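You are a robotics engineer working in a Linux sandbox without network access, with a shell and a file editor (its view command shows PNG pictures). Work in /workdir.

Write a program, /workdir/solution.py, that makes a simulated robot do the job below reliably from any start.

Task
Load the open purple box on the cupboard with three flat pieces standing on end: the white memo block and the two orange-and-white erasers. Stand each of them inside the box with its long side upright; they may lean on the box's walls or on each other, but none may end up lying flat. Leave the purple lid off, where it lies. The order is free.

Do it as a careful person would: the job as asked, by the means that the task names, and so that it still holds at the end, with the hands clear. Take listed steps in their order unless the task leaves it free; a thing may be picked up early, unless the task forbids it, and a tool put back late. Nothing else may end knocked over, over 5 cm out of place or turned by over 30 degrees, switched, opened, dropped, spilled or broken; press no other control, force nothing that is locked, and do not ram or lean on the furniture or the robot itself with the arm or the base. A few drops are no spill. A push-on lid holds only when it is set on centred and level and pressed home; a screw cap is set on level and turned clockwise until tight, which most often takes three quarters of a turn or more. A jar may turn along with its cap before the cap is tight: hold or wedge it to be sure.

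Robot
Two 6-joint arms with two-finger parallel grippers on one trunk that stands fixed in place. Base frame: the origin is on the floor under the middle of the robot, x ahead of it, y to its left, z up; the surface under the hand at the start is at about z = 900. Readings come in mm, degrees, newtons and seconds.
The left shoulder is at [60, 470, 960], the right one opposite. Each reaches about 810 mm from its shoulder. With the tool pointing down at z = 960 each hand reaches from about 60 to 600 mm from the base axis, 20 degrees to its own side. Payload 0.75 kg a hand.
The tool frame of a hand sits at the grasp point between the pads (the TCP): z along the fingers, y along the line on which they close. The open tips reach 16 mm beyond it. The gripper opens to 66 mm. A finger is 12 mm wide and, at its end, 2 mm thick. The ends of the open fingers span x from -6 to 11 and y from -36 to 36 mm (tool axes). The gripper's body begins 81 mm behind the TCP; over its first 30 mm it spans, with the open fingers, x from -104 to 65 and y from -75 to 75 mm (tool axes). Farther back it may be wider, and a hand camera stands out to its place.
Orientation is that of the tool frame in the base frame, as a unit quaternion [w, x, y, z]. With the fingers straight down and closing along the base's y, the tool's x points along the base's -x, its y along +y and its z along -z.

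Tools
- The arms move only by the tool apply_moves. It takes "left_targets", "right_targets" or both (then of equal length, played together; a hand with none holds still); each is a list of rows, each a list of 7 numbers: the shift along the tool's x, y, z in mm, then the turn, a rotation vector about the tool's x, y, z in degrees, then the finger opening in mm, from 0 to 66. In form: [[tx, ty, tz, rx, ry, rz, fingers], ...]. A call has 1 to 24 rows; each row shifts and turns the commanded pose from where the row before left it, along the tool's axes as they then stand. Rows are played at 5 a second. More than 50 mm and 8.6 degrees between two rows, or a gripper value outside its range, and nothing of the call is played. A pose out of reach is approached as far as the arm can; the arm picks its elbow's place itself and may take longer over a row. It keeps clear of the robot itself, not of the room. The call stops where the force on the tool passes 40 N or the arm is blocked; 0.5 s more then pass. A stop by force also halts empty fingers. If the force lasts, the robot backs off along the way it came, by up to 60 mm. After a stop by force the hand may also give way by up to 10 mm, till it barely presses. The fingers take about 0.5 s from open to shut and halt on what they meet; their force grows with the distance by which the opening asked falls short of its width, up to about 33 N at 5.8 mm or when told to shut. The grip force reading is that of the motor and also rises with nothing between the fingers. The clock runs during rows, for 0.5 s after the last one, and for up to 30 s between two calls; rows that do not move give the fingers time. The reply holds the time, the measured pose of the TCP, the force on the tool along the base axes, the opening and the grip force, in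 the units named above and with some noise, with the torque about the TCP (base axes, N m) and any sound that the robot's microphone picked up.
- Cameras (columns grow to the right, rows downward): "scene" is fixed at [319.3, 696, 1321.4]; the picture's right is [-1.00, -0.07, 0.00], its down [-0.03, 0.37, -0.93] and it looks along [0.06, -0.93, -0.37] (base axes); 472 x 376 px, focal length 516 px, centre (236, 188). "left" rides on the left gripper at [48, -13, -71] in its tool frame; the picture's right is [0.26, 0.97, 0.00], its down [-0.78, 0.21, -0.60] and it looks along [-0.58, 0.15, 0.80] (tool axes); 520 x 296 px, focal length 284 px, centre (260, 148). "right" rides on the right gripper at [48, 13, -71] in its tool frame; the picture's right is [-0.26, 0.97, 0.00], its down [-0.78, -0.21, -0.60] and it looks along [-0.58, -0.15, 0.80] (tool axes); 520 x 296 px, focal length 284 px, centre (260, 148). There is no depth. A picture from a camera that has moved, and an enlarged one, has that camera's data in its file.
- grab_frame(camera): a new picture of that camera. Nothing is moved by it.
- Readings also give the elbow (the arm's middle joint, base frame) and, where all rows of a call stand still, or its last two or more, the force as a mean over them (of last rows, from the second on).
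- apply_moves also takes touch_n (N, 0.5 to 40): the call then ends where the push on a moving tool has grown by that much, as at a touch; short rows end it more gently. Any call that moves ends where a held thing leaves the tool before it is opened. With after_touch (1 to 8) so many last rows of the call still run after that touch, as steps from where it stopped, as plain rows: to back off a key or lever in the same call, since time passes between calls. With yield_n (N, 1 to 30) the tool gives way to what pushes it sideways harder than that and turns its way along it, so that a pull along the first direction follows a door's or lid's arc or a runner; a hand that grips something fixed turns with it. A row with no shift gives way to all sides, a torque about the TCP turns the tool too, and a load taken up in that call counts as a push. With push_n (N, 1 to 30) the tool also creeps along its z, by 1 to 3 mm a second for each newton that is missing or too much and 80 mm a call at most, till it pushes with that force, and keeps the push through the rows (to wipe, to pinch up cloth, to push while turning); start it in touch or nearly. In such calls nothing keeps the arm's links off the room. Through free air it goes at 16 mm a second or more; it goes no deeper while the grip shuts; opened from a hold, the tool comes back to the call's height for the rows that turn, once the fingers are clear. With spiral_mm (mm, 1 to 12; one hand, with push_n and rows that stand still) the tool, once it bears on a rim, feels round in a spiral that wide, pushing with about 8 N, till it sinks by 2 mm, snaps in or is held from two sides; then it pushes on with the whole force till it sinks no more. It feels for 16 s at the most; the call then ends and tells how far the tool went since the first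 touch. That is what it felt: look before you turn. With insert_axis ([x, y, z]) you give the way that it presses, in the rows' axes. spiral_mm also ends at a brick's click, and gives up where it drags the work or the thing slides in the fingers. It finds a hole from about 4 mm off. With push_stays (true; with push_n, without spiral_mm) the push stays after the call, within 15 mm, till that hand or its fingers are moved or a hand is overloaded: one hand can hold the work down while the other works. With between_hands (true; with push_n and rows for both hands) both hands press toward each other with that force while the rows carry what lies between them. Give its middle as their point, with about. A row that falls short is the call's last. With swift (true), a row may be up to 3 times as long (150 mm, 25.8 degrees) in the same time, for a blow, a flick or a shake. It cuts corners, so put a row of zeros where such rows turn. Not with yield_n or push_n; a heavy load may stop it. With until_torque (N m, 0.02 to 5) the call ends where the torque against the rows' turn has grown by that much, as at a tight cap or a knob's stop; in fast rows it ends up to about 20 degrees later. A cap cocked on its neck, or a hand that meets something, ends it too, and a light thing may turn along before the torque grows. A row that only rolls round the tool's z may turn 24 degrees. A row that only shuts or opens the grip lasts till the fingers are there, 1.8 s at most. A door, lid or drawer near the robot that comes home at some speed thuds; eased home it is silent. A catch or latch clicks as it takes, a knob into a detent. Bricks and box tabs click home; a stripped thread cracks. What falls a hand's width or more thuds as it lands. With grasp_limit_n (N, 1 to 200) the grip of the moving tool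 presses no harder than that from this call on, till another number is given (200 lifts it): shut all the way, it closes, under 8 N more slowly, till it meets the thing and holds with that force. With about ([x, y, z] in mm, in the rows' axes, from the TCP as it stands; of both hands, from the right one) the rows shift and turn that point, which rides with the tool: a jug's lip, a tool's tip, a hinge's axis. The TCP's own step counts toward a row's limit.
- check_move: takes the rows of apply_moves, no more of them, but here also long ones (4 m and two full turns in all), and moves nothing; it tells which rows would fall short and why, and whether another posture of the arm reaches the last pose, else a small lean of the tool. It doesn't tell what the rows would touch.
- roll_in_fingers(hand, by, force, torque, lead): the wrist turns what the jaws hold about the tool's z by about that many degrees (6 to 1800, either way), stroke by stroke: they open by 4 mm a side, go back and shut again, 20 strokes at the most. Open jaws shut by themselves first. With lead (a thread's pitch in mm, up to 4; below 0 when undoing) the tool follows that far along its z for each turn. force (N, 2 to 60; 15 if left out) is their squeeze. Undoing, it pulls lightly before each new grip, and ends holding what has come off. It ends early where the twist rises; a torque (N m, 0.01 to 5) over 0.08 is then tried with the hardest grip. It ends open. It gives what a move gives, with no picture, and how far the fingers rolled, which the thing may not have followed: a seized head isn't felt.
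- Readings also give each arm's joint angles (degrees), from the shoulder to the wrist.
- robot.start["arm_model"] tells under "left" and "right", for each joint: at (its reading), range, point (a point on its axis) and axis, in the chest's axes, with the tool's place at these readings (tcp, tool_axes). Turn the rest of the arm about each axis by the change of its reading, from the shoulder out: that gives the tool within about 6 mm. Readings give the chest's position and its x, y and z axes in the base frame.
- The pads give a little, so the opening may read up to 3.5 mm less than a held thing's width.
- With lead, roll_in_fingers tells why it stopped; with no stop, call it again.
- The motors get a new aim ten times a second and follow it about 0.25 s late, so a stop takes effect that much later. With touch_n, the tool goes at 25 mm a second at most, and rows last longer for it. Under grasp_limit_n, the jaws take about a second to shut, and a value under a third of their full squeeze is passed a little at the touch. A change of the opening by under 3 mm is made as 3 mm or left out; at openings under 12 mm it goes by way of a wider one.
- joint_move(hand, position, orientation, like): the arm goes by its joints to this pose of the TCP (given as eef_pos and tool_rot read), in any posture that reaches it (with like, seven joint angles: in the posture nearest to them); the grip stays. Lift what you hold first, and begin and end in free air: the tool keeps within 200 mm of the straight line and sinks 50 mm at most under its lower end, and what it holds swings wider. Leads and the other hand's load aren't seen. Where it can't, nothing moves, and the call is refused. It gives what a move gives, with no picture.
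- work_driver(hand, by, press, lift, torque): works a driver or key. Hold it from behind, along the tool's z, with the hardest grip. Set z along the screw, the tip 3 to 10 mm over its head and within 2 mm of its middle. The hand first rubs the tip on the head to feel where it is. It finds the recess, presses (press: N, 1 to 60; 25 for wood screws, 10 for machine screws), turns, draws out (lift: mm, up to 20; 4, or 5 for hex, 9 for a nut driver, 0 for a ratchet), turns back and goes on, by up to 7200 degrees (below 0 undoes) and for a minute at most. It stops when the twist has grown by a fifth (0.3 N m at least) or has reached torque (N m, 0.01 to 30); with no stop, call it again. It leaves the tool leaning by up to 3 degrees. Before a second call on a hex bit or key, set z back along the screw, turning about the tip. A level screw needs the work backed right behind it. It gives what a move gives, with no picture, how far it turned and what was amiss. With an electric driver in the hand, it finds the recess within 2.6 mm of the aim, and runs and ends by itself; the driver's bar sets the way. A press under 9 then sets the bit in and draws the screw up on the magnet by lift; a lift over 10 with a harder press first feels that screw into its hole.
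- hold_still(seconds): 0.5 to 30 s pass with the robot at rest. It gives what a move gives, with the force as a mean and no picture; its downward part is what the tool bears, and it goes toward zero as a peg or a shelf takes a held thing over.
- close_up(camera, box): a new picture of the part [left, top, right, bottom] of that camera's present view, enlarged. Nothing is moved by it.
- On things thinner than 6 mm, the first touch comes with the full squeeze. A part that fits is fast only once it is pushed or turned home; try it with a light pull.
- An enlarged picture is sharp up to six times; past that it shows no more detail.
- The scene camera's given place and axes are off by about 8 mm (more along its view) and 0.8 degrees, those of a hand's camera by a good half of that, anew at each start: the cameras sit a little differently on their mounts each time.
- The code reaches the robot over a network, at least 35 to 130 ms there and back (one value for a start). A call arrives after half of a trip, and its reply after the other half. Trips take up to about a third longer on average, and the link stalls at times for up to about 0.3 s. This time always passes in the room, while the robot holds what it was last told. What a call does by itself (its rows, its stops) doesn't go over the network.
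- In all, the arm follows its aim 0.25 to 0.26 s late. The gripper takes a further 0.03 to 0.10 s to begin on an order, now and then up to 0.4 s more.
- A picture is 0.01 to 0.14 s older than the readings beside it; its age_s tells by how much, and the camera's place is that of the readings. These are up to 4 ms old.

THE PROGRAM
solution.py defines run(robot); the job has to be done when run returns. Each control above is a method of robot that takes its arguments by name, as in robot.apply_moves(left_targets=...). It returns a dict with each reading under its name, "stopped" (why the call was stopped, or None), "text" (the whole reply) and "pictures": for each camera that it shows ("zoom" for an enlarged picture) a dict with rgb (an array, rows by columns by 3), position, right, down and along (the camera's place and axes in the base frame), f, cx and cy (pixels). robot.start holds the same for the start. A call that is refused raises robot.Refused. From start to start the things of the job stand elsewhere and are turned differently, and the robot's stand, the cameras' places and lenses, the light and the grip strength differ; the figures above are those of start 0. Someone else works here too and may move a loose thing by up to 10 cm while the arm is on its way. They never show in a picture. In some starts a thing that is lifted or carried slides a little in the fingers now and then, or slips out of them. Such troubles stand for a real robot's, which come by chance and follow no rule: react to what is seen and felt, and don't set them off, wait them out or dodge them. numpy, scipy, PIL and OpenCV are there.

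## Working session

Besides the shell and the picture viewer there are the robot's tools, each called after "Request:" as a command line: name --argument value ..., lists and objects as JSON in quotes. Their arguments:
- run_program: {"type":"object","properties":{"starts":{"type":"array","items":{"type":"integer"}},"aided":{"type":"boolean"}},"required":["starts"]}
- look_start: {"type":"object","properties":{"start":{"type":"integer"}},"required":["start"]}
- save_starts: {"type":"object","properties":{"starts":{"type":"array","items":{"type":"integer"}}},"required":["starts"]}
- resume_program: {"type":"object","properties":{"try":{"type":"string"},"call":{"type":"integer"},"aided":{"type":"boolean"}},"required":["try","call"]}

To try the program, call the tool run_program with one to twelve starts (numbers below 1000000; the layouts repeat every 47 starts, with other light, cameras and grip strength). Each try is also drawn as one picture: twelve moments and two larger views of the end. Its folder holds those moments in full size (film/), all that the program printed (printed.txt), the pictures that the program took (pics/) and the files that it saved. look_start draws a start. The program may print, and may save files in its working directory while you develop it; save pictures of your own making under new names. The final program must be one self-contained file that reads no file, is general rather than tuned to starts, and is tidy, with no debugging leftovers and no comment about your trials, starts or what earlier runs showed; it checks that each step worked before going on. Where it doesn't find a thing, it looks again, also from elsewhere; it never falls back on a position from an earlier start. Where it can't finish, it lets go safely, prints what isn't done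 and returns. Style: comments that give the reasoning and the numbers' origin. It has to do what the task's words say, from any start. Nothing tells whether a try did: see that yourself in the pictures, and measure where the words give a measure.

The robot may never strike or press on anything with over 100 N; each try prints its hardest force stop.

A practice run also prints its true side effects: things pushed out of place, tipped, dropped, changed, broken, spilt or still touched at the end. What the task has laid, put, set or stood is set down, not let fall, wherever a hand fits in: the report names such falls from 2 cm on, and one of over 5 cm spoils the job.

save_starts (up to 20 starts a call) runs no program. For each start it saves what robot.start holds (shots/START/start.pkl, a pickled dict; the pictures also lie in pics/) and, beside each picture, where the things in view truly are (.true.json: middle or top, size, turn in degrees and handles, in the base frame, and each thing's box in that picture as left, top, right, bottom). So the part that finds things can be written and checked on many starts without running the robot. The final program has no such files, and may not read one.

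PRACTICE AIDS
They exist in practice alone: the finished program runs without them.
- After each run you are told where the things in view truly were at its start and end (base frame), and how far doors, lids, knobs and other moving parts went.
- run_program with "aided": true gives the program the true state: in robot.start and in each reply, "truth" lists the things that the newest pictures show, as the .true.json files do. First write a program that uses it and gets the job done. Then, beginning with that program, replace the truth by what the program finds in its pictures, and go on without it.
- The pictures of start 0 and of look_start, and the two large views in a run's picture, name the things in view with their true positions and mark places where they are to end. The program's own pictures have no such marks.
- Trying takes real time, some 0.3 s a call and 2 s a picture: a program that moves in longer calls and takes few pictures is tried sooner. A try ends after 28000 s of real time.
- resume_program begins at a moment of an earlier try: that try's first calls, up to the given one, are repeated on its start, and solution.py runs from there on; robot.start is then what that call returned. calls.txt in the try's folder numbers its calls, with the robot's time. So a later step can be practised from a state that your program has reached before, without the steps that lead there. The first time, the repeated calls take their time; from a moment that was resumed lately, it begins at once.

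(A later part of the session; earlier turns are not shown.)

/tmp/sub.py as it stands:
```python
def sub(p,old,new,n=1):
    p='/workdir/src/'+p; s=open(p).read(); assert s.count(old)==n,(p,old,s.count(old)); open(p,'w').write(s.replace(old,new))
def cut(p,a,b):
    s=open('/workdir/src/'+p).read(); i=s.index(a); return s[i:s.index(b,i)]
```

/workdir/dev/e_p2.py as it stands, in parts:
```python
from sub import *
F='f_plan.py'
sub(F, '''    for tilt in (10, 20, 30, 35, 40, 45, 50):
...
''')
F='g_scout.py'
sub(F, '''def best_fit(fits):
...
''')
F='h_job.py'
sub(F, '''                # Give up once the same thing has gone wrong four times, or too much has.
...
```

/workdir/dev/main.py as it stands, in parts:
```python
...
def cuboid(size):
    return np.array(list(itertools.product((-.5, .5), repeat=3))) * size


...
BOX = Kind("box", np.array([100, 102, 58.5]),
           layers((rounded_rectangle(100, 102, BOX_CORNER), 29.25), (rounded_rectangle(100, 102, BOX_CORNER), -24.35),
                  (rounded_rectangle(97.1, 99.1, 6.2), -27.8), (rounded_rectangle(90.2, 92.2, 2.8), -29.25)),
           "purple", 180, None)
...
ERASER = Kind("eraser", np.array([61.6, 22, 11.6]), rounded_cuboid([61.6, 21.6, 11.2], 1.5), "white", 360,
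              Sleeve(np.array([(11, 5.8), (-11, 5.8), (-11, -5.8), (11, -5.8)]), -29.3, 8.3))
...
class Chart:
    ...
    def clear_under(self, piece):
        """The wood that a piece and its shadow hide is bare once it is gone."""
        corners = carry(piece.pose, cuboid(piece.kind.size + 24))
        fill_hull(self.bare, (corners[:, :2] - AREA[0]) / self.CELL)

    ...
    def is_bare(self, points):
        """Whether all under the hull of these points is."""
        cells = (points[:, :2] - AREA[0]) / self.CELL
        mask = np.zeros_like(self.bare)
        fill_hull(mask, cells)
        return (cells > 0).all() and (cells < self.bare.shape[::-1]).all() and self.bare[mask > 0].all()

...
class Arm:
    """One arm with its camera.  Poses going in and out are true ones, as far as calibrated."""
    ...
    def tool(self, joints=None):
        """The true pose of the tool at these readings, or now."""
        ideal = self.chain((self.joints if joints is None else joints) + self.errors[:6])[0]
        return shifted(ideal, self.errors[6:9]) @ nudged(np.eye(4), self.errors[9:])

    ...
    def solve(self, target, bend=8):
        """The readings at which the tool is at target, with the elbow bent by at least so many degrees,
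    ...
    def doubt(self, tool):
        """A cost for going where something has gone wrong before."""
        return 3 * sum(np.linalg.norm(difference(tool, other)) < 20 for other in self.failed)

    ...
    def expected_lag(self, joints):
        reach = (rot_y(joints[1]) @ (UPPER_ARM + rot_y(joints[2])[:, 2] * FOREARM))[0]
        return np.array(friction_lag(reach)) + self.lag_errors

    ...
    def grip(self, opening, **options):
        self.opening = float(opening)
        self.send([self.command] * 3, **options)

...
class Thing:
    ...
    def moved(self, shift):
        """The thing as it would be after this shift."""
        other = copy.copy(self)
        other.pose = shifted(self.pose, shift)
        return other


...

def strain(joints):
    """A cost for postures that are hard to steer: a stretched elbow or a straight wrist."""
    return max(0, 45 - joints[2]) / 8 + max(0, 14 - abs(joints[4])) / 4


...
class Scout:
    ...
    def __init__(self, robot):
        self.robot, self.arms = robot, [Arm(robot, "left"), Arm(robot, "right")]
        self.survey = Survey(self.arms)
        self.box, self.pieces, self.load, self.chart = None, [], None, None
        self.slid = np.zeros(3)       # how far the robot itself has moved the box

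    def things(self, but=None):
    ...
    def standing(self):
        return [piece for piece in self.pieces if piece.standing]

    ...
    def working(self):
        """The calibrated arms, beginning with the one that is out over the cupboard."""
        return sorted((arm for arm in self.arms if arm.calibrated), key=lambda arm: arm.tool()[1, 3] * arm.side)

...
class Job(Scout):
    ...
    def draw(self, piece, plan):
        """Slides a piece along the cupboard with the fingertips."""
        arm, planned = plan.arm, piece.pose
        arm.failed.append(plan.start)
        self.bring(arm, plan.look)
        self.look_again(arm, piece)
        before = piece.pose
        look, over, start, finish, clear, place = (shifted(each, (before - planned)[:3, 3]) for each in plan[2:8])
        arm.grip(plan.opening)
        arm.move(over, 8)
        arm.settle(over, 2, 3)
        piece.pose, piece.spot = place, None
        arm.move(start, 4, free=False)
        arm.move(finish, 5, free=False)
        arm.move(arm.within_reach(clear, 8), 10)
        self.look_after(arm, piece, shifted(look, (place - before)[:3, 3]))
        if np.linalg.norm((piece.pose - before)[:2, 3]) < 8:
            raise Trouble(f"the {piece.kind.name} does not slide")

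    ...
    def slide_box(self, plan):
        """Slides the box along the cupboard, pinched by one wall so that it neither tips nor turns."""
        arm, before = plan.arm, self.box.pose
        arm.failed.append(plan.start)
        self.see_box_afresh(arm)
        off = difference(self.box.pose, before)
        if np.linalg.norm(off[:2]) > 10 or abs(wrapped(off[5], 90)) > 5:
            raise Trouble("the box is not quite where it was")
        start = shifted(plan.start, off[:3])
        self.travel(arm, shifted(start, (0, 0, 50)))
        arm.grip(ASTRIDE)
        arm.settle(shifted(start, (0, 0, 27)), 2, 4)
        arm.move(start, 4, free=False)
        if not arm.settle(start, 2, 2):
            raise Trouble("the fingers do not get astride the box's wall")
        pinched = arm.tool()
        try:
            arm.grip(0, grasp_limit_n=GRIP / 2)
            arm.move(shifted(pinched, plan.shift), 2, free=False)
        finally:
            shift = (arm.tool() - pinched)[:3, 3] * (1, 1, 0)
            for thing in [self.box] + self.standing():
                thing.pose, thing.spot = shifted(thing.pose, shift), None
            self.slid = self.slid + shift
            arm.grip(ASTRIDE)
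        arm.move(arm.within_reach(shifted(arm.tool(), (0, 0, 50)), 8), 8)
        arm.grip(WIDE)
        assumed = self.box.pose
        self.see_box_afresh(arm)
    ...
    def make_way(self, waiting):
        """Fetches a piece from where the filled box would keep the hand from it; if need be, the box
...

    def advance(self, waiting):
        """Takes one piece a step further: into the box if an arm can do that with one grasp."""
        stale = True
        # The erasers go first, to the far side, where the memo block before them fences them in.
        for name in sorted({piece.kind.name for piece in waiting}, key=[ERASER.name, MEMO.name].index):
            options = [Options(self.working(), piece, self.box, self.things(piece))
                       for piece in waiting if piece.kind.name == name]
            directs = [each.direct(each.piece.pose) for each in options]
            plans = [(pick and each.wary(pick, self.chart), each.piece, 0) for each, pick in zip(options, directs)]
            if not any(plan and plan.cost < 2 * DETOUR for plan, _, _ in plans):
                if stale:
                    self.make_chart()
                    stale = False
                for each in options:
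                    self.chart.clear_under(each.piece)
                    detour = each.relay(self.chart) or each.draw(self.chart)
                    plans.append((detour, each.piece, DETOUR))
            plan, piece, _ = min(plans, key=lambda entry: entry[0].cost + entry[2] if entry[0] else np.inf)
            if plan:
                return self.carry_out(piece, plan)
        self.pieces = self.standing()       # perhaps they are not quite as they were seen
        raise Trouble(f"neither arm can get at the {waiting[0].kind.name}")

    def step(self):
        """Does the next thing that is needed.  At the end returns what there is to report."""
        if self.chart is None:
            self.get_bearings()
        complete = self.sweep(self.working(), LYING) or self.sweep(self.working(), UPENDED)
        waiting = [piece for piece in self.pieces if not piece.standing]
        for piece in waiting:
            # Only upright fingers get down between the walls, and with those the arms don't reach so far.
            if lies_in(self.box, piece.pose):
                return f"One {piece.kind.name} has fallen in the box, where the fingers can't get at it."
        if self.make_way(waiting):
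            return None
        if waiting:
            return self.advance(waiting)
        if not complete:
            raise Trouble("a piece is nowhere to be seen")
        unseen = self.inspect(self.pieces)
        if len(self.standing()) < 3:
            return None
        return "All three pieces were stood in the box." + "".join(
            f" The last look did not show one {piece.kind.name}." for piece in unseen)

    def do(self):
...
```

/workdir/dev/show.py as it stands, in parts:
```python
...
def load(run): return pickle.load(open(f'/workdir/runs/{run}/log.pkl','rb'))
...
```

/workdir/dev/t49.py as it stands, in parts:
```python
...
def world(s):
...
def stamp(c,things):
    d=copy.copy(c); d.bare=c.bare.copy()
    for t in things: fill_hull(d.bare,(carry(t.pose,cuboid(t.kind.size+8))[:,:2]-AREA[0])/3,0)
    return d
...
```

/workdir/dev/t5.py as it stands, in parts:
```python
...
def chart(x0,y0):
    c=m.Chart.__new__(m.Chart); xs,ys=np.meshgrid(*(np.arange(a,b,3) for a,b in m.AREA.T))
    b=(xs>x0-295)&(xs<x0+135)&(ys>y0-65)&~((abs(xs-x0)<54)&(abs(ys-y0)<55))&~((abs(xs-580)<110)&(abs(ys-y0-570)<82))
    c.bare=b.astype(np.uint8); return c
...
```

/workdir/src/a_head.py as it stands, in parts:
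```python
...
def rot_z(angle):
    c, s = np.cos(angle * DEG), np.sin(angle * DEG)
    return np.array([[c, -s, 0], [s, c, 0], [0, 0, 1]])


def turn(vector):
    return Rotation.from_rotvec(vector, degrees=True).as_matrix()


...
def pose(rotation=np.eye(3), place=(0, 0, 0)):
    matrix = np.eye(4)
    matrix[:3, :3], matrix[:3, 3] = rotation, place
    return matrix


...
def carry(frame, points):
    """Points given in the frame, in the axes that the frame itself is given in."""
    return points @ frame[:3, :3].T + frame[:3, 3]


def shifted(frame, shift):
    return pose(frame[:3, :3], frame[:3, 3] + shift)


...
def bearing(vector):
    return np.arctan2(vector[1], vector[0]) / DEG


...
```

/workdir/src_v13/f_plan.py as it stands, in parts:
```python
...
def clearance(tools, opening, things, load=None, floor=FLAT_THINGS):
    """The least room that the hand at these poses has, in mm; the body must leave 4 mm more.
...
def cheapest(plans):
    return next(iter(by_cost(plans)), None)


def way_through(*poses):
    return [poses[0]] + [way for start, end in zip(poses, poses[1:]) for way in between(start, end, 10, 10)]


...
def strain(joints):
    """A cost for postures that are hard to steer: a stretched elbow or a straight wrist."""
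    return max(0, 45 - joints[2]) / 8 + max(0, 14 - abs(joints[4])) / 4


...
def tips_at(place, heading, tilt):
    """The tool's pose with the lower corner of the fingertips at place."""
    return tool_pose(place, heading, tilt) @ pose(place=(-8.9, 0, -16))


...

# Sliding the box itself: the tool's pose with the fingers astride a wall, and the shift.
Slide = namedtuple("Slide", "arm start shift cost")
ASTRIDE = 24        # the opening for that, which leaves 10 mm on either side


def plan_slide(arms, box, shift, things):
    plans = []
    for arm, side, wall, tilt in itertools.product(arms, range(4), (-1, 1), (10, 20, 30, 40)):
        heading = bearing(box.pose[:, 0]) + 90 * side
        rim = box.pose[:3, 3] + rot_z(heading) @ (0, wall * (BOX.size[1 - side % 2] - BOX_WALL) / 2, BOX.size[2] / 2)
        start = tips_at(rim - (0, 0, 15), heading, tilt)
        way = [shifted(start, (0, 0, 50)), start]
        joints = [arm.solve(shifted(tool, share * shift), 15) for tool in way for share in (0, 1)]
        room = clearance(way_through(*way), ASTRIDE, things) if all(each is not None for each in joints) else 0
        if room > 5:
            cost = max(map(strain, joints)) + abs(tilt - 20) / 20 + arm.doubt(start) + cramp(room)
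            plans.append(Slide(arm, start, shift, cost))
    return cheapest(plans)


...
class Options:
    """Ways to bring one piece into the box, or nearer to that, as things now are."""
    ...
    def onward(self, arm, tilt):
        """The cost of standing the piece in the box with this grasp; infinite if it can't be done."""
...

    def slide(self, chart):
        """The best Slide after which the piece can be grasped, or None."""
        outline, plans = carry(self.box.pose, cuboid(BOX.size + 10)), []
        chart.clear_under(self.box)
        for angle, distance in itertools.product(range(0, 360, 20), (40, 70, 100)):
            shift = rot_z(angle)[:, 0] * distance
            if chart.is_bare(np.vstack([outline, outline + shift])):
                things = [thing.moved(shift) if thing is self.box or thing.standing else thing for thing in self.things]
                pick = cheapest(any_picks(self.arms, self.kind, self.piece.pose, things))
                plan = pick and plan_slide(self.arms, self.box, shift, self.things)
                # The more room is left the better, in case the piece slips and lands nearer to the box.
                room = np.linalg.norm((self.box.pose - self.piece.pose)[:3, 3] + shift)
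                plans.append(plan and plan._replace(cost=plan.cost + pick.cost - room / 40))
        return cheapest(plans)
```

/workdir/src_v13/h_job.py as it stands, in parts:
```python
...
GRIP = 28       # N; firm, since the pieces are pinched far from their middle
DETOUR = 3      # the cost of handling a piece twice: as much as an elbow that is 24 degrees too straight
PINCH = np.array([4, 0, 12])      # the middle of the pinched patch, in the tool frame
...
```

```bash
cd /workdir/dev && cat > t62.py <<'E'
import pickle,sys,numpy as np
sys.path.insert(0,'.')
import main as m
np.set_printoptions(precision=2,suppress=True,linewidth=200)
D=pickle.load(open(f'../runs/{sys.argv[1]}/log.pkl','rb'))
class R: start=D['start']
A={n:m.Arm(R,n) for n in('left','right')}
a,b=int(sys.argv[2]),int(sys.argv[3])
for c,n,j0,c0,C,j1,le in D['sends']:
    if a<=c<=b:
        arm=A[n]; arm.lag_errors=le; E=arm.expected_lag(j1)
        print(c,n,len(C),'j0',j0[1:3],'lag0',(j0-c0)[[1,2,4]],'dj',(j1-j0)[[1,2,4]],'lag1',(j1-C[-1])[[1,2,4]],'exp',E[0][[1,2,4]],E[1][[1,2,4]],'z %.1f'%arm.tool(j1)[2,3])
E
python3 t62.py 065_start1072 184 224; grep -h '^\[\(18[4-9]\|19\|20\|21\|22[0-2]\)[0-9]* ' ../runs/065_start1072/log.txt | awk -F'[][ ]' '$2>=184 && $2<=224' | cut -c1-220
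```

```text
184 left 6 j0 [32.98 61.2 ] lag0 [0.26 0.96 0.3 ] dj [ 21.94 -36.18  13.63] lag1 [ 0.17  1.45 -0.1 ] exp [ 0.35 -0.1   0.18] [3.2  1.06 0.42] z 1029.5
190 left 2 j0 [54.88 26.37] lag0 [0. 0. 0.] dj [-2.51 -1.92  1.93] lag1 [1.68 0.18 0.05] exp [ 0.32 -0.1   0.12] [3.16 1.1  0.42] z 1064.4
191 left 2 j0 [52.37 24.45] lag0 [3.19 1.1  0.12] dj [-1.57 -0.13  3.11] lag1 [ 2.57  1.98 -0.8 ] exp [ 0.31 -0.1   0.12] [3.13 1.1  0.42] z 1077.0
192 left 2 j0 [50.8  24.32] lag0 [ 2.57  1.98 -0.8 ] dj [ 3.71  3.6  -5.11] lag1 [ 0.32  1.96 -0.05] exp [ 0.34 -0.1   0.12] [3.21 1.1  0.42] z 1015.0
194 left 2 j0 [53.44 26.92] lag0 [0. 0. 0.] dj [-2.7  -1.07  1.43] lag1 [ 1.46  1.03 -0.44] exp [ 0.31 -0.1   0.12] [3.14 1.1  0.42] z 1075.3
195 left 2 j0 [50.73 25.85] lag0 [3.17 1.1  0.12] dj [-1.33 -1.02  4.33] lag1 [ 2.79  1.08 -0.35] exp [ 0.3  -0.1   0.12] [3.11 1.1  0.42] z 1087.6
196 left 2 j0 [49.4  24.83] lag0 [ 2.79  1.08 -0.35] dj [ 3.88  3.82 -5.36] lag1 [0.36 0.69 1.11] exp [ 0.33 -0.1   0.12] [3.19 1.1  0.42] z 1023.0
197 left 2 j0 [53.28 28.65] lag0 [0.36 0.69 1.11] dj [-1.96 -0.6   0.74] lag1 [ 2.45  2.37 -0.48] exp [ 0.32 -0.1   0.12] [3.16 1.1  0.42] z 1050.8
198 left 2 j0 [51.31 28.05] lag0 [ 2.45  2.37 -0.48] dj [ 1.62 -0.09 -1.52] lag1 [0.23 1.28 0.3 ] exp [ 0.33 -0.1   0.12] [3.19 1.1  0.42] z 1035.1
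199 left 3 j0 [52.93 27.97] lag0 [0.23 1.28 0.3 ] dj [ 1.67 -2.15  0.65] lag1 [0.41 1.05 0.23] exp [ 0.33 -0.1   0.12] [3.2  1.1  0.42] z 1029.2
200 left 5 j0 [54.6  25.81] lag0 [0.41 1.05 0.23] dj [ 0.41  2.91 -3.08] lag1 [ 0.4  -0.05  0.68] exp [ 0.38 -0.1   0.17] [3.21 1.13 0.42] z 1009.6
201 left 5 j0 [55.   28.72] lag0 [ 0.4  -0.05  0.68] dj [ 0.97  2.34 -2.71] lag1 [0.36 0.57 0.66] exp [ 0.39 -0.1   0.17] [3.23 1.13 0.42] z 985.8
202 left 4 j0 [55.97 31.06] lag0 [0.36 0.57 0.66] dj [ 1.37  0.83 -2.03] lag1 [0.32 0.5  0.92] exp [ 0.39 -0.1   0.17] [3.24 1.13 0.42] z 967.2
204 left 2 j0 [56.75 32.77] lag0 [0. 0. 0.] dj [-3.1  -0.13  0.06] lag1 [ 1.13  2.   -1.76] exp [ 0.38 -0.1   0.17] [3.21 1.13 0.42] z 1010.1
205 left 2 j0 [53.66 32.64] lag0 [3.23 1.13 0.17] dj [-0.41 -1.86  5.97] lag1 [3.78 0.53 1.01] exp [ 0.37 -0.1   0.17] [3.2  1.13 0.42] z 1013.5
206 left 2 j0 [53.24 30.77] lag0 [3.78 0.53 1.01] dj [ 3.85  1.29 -5.03] lag1 [ 0.64 -0.42  1.41] exp [ 0.39 -0.1   0.17] [3.24 1.13 0.42] z 967.1
207 left 2 j0 [57.1  32.06] lag0 [ 0.64 -0.42  1.41] dj [-1.15 -1.93  2.97] lag1 [3.81 0.2  1.67] exp [ 0.38 -0.1   0.17] [3.23 1.13 0.42] z 989.2
208 left 2 j0 [55.95 30.13] lag0 [3.81 0.2  1.67] dj [ 0.41  3.15 -3.26] lag1 [0.39 0.33 1.45] exp [ 0.39 -0.1   0.17] [3.24 1.13 0.42] z 967.7
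209 left 2 j0 [56.36 33.27] lag0 [0.39 0.33 1.45] dj [-1.31 -0.81  1.29] lag1 [3.38 1.32 0.79] exp [ 0.38 -0.1   0.17] [3.22 1.13 0.42] z 987.7
210 left 2 j0 [55.06 32.46] lag0 [3.38 1.32 0.79] dj [-0.1   3.51 -3.02] lag1 [-0.56  2.58  0.03] exp [ 0.38 -0.1   0.17] [3.22 1.13 0.42] z 969.3
211 left 4 j0 [54.95 35.97] lag0 [-0.56  2.58  0.03] dj [ 2.17 -3.86  1.59] lag1 [0.1  1.95 0.9 ] exp [ 0.39 -0.1   0.17] [3.24 1.13 0.42] z 967.7
213 left 2 j0 [56.68 32.62] lag0 [0. 0. 0.] dj [-2.17 -2.81  1.2 ] lag1 [ 2.05 -0.12  0.  ] exp [ 0.22 -0.1   0.8 ] [3.21 1.69 0.42] z 1015.1
214 left 2 j0 [54.5  29.81] lag0 [3.23 1.69 0.8 ] dj [-0.22 -0.03  3.98] lag1 [3.97 2.67 0.14] exp [ 0.22 -0.1   0.8 ] [3.21 1.69 0.42] z 1007.2
215 left 2 j0 [54.28 29.78] lag0 [3.97 2.67 0.14] dj [ 1.93  4.17 -6.61] lag1 [-0.26  1.33  0.06] exp [ 0.23 -0.1   0.8 ] [3.23 1.69 0.42] z 966.7
216 left 2 j0 [56.21 33.96] lag0 [-0.26  1.33  0.06] dj [ 0.04 -2.58  2.42] lag1 [4.26 1.15 1.17] exp [ 0.23 -0.1   0.8 ] [3.23 1.69 0.42] z 980.3
217 left 2 j0 [56.24 31.37] lag0 [4.26 1.15 1.17] dj [ 0.35  2.09 -2.59] lag1 [0.53 0.45 0.28] exp [ 0.23 -0.1   0.8 ] [3.24 1.69 0.42] z 966.3
218 left 2 j0 [56.59 33.46] lag0 [0.53 0.45 0.28] dj [-0.06 -1.23  1.75] lag1 [4.86 1.65 0.8 ] exp [ 0.23 -0.1   0.8 ] [3.24 1.69 0.42] z 971.9
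219 left 2 j0 [56.54 32.24] lag0 [4.86 1.65 0.8 ] dj [-0.22  1.36 -1.05] lag1 [3.65 0.22 1.37] exp [ 0.23 -0.1   0.8 ] [3.24 1.69 0.42] z 966.7
220 left 3 j0 [56.32 33.6 ] lag0 [3.65 0.22 1.37] dj [ 1.07 -1.37 -0.86] lag1 [0.2  2.64 0.04] exp [ 0.23 -0.1   0.8 ] [3.24 1.69 0.42] z 966.4
221 left 4 j0 [57.38 32.23] lag0 [0.2  2.64 0.04] dj [ 0.22  0.21 -1.49] lag1 [-0.24  2.42 -0.  ] exp [ 0.45 -0.1   0.8 ] [3.25 1.85 0.43] z 966.1
222 left 5 j0 [57.6  32.44] lag0 [-0.24  2.42 -0.  ] dj [-0.64  1.79 -1.91] lag1 [-0.9   1.47 -1.13] exp [ 0.45 -0.1   0.8 ] [3.24 1.85 0.43] z 965.7
223 left 3 j0 [56.96 34.22] lag0 [-0.9   1.47 -1.13] dj [0.21 0.14 0.54] lag1 [-0.69  1.61 -0.59] exp [ 0.45 -0.1   0.8 ] [3.24 1.85 0.43] z 960.3
224 left 8 j0 [57.17 34.36] lag0 [-0.69  1.61 -0.59] dj [ 2.49 -6.21  5.9 ] lag1 [ 1.16  4.01 -0.25] exp [ 0.46 -0.1   0.8 ] [3.26 1.85 0.43] z 960.7
[184 223]   move left [ 635.6   -2.  1028.1] err [ 0.3  0.5 -0.   0.1 -0.1 -0.1] q [-41.  55.  25.   8.  43. 169.] F [-26.1, 22.0, -7.2]
[186 223]  hold#73 True 0.93/0.75 [-0.2  0.1  0.4 -0.7 -0.3 -0.1] at [ 646.9   -9.  1002. ] yaw 15.8 tilt 89.8 w 21.1 m[619,254,907] t0; e[647,-7,1002] t90; e[443,-124,906] t0;
[187 223] LOOK FAILED #74 box
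[188 223] lacks#75 False
[189 225] STOP time_s: 224.7
[189 225]   text stops so far: 1, the hardest at 40 N | stopped in row 2 (left hand): the force on the tool passed its limit at 40 N (the readings are from after the stop); the commanded pose is now the measured one
[189 225] TROUBLE in send the left arm stopped in row 2 (left hand): the force on the tool passed its limit at 40 N (the readings are from after the stop); the commanded pose is now the measured one
[190 226]   text stops so far: 1, the hardest at 40 N
[192 228] inched left [ -0.4   1.8 -14.9   0.9   1.2   0.3]
[192 228]   move left [ 635.2   -2.  1028.5] err [ -0.4   1.8 -14.9   0.9   1.2   0.3] q [-41.  55.  28.  10.  42. 167.] F [-26.6, 22.6, -5.2]
[193 231] STOP time_s: 230.6
[193 231]   text stops so far: 2, the hardest at 40 N | stopped in row 7 (left hand): the force on the tool passed its limit at 40 N (the readings are from after the stop); the commanded pose is now the measured one
[193 231] TROUBLE in send the left arm stopped in row 7 (left hand): the force on the tool passed its limit at 40 N (the readings are from after the stop); the commanded pose is now the measured one
[194 232]   text stops so far: 2, the hardest at 40 N
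[198 236] inched left [ 0.   0.2  0.2 -0.1  0.1  0. ]
[198 236]   move left [ 632.9    0.  1033.5] err [ 0.   0.2  0.2 -0.1  0.1  0. ] q [-41.  53.  28.  10.  42. 168.] F [-17.8, 15.2, -2.8]
[199 237]   move left [ 635.2   -2.  1028.5] err [ 0.5  0.7 -0.8  0.2  0.   0.1] q [-41.  55.  26.  10.  42. 168.] F [-27.0, 25.0, -7.3]
[199 237]   settle left [ 0.5  0.7 -0.8  0.2  0.   0.1]
[200 239]   move left [ 638.    -3.9 1009.3] err [-0.7 -0.  -1.2  0.2  0.1  0.3] q [-41.  55.  29.  11.  39. 167.] F [5.3, -4.9, 7.3]
[201 240]   move left [640.8  -5.8 990.1] err [-2.2 -0.3 -5.8  0.8  0.5 -0.2] q [-41.  56.  31.  11.  36. 167.] F [7.6, -8.4, 6.8]
[202 242]   move left [643.6  -7.8 971. ] err [-2.1  0.7 -5.2  0.6  0.8  0.2] q [-41.  57.  32.  12.  34. 165.] F [-7.6, 7.6, 3.3]
[203 243] STOP time_s: 243.3
[203 243]   text stops so far: 3, the hardest at 40 N | stopped in row 4 (left hand): the force on the tool passed its limit at 40 N (the readings are from after the stop); the commanded pose is now the measured one
[203 243] TROUBLE in send the left arm stopped in row 4 (left hand): the force on the tool passed its limit at 40 N (the readings are from after the stop); the commanded pose is now the measured one
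[204 244]   text stops so far: 3, the hardest at 40 N
[210 251] inched left [-3.3  3.  -8.1  0.7  1.   0.4]
[210 251]   move left [641.3  -5.8 976. ] err [-3.3  3.  -8.1  0.7  1.   0.4] q [-41.  55.  36.  12.  33. 165.] F [5.1, -4.9, 6.1]
[211 253]   move left [643.6  -7.8 971. ] err [-1.6  2.7 -4.7  0.8  0.9  0.4] q [-41.  57.  32.  12.  35. 165.] F [-29.4, 25.8, -4.5]
[212 254] STOP time_s: 254.1
[212 254]   text stops so far: 4, the hardest at 40 N | stopped in row 4 (left hand): the force on the tool passed its limit at 40 N (the readings are from after the stop); the commanded pose is now the measured one
[212 254] TROUBLE in send the left arm stopped in row 4 (left hand): the force on the tool passed its limit at 40 N (the readings are from after the stop); the commanded pose is now the measured one
[213 255]   text stops so far: 4, the hardest at 40 N
[219 263] inched left [ -1.5   1.8 -10.7   1.3   1.1   0.1]
[219 263]   move left [641.3  -5.8 976. ] err [ -1.5   1.8 -10.7   1.3   1.1   0.1] q [-41.  56.  34.  12.  34. 166.] F [25.1, -24.1, 7.4]
[220 264]   move left [643.6  -7.8 971. ] err [-0.4  1.  -6.   0.6  0.2  0. ] q [-41.  57.  32.  12.  34. 166.] F [-21.4, 20.5, 8.2]
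[220 264]   settle left [-0.4  1.  -6.   0.6  0.2  0. ]
[221 266]   move left [645.1  -8.8 958.9] err [ 0.2  0.6  5.7 -0.5 -0.3  0. ] q [-41.  58.  32.  12.  32. 165.] F [-17.4, 14.5, 11.1]
[222 267]   move left [645.1  -8.8 954.6] err [ 0.3  0.5  9.6 -0.9 -1.   0. ] q [-41.  57.  34.  12.  30. 165.] F [21.3, -21.1, 22.7]
[222 267] lowered [ 0.3  0.5  3.2 -0.9 -1.   0. ]
[222 267] let go [657.  -16.  938.5] yaw 140.4 tilt 91.4 q [34. 30.]
```

```bash
cd /workdir && python3 - <<'E'
import sys
sys.path.insert(0,'/workdir/dev')
from sub import *
sub('f_plan.py','''# Sliding the box itself: the tool's pose with the fingers astride a wall, and the shift.
Slide = namedtuple("Slide", "arm start shift cost")
ASTRIDE = 24        # the opening for that, which leaves 10 mm on either side
''','''# Sliding the box itself: the opening and the tool's pose with the fingertips at a wall, and their shift.
Slide = namedtuple("Slide", "arm opening start shift cost")
ASTRIDE = 24        # the opening to pinch a wall from, which leaves 10 mm on either side
NEARER = 33         # so far the box may be drawn and left, well within the 5 cm that count as in place
''')
sub('f_plan.py','''def plan_slide(arms, box, shift, things):
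    plans = []
''','''def plan_slide(arms, box, shift, things):
    """Pinched by one wall, the box goes any way and neither tips nor turns."""
    plans = []
''')
sub('f_plan.py','''            plans.append(Slide(arm, start, shift, cost))
    return cheapest(plans)
''','''            plans.append(Slide(arm, ASTRIDE, start, shift, cost))
    return cheapest(plans)


def plan_tow(arm, box, shift, things):
    """Shut fingertips hooked behind the near rim ask less reach than a pinch, but can only pull.
    They do so in line with the box's middle, so that it does not turn."""
    back = shift / np.linalg.norm(shift)
    middle = tips_at(box.pose[:3, 3] + (0, 0, BOX.size[2] / 2 - 15), bearing(-shift), 40)
    contact = next(far for far in itertools.count() if clearance([shifted(middle, back * far)], 0, [box]) < 0)
    play = 10
    start = shifted(middle, back * (contact - play))
    way = way_through(shifted(start, (0, 0, 50)), start, shifted(start, shift + back * play))
    joints = [arm.solve(tool, 15) for tool in way]
    if any(each is None for each in joints) or clearance(way, 0, [thing for thing in things if thing is not box]) < 5:
        return None
    return Slide(arm, 0, start, shift + back * play, strain(joints[0]) + arm.doubt(start))
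''')
sub('f_plan.py','''    def slide(self, chart):
        """The best Slide after which the piece can be grasped, or None."""
''','''    def tow(self, chart):
        """The Slide that brings the empty box nearer, if the piece then goes in much more easily."""
        def effort(arm, box):
            options = Options([arm], self.piece, box, [])
            return min(options.onward(arm, tilt) for tilt in (30, 35))

        arm = min(self.arms, key=lambda arm: np.linalg.norm(self.box.pose[:3, 3] - arm.shoulder))
        shift, now = rot_z(bearing(arm.shoulder - self.box.pose[:3, 3]))[:, 0] * NEARER, effort(arm, self.box)
        if now < DETOUR:
            return None
        chart.clear_under(self.box)
        nearer = self.box.moved(shift)
        plan = chart.is_bare(carry(nearer.pose, cuboid(BOX.size + 20))) and plan_tow(arm, self.box, shift, self.things)
        return plan if plan and plan.cost + effort(arm, nearer) + DETOUR < now else None

    def slide(self, chart):
        """The best Slide after which the piece can be grasped, or None."""
''')
t=cut('h_job.py','DETOUR = 3 ','PINCH =')
print(repr(t))
E
cat dev/sub.py; grep -n "DETOUR" src/*.py
```

```text
'DETOUR = 3      # the cost of handling a piece twice: as much as an elbow that is 24 degrees too straight\n'
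def sub(p,old,new,n=1):
    p='/workdir/src/'+p; s=open(p).read(); assert s.count(old)==n,(p,old,s.count(old)); open(p,'w').write(s.replace(old,new))
def cut(p,a,b):
    s=open('/workdir/src/'+p).read(); i=s.index(a); return s[i:s.index(b,i)]
src/f_plan.py:434:        if now < DETOUR:
src/f_plan.py:439:        return plan if plan and plan.cost + effort(arm, nearer) + DETOUR < now else None
src/h_job.py:4:DETOUR = 3      # the cost of handling a piece twice: as much as an elbow that is 24 degrees too straight
src/h_job.py:269:            if plan is None or (ideal and len(self.standing()) < 2 and plan.cost > ideal.cost + 1.5 * DETOUR):
src/h_job.py:453:            if not any(plan and plan.cost < 2 * DETOUR for plan, _, _ in plans):
src/h_job.py:460:                    plans.append((detour, each.piece, DETOUR))
```

```bash
cd /workdir && python3 - <<'E'
import sys
sys.path.insert(0,'/workdir/dev')
from sub import *
sub('h_job.py','''DETOUR = 3      # the cost of handling a piece twice: as much as an elbow that is 24 degrees too straight
''','')
sub('f_plan.py','''def strain(joints):''','''DETOUR = 3      # the cost of handling a piece twice: as much as an elbow that is 24 degrees too straight


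def strain(joints):''')
sub('h_job.py','''        """Slides the box along the cupboard, pinched by one wall so that it neither tips nor turns."""
''','''        """Slides the box along the cupboard by one of its walls."""
''')
sub('h_job.py','arm.grip(ASTRIDE)','arm.grip(plan.opening)',2)
sub('h_job.py','''"the fingers do not get astride the box's wall"''','''"the fingers do not get down to the box's wall"''')
sub('h_job.py','pinched = arm.tool()','start = arm.tool()')
sub('h_job.py','shifted(pinched, plan.shift)','shifted(start, plan.shift)')
sub('h_job.py','(arm.tool() - pinched)','(arm.tool() - start)')
sub('h_job.py','''    def advance(self, waiting):
''','''    def tow_box(self, waiting):
        """Draws the box nearer, once and while it is empty, where the arm would have to work in it at
        full stretch.  Returns whether there was anything to do."""
        if self.towed or self.standing():
            return False
        shortest = min(waiting, key=lambda piece: piece.kind.size[0])       # the hardest to stand in it
        plan = Options(self.working(), shortest, self.box, self.things()).tow(self.chart)
        if plan:
            try:
                self.slide_box(plan)
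            finally:
                self.towed, self.slid = np.linalg.norm(self.slid) > 10, np.zeros(3)
        return bool(plan)

    def advance(self, waiting):
''')
sub('h_job.py','''        if self.make_way(waiting):
''','''        if self.make_way(waiting) or (waiting and self.tow_box(waiting)):
''')
sub('g_scout.py','''        self.slid = np.zeros(3)       # how far the robot itself has moved the box
''','''        self.slid = np.zeros(3)       # how far the robot itself has moved the box, and must move it back
        self.towed = False            # whether it has drawn the box nearer for good
''')
E
./build.sh; awk 'length>120' dev/main.py; cd dev; cat > t63.py <<'E'
from t60 import *
import time
for s in (38,18,30,44,4,40,37,43,25,0):
    c,things=world(s); box=[t for t in things if t.kind is BOX][0]; e=[t for t in things if t.kind is ERASER][0]
    for a in arms: a.wall=c.wall
    t=time.time(); p=Options(arms,e,box,things).tow(stamp(c,things))
    print(s,'%.1fs'%(time.time()-t),p and (p.arm.name,np.round(p.start[:3,3]),np.round(p.shift),round(p.cost,1),np.round(p.arm.solve(p.start)[2]),np.round(p.arm.solve(shifted(p.start,(0,0,50)))[2]),clearance([p.start],0,[box])))
E
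python3 t63.py
```

```text
38 3.5s None
18 2.5s None
30 2.2s None
44 2.3s None
4 2.0s None
40 2.1s None
37 2.3s None
43 2.2s None
25 2.2s None
0 2.4s None
```

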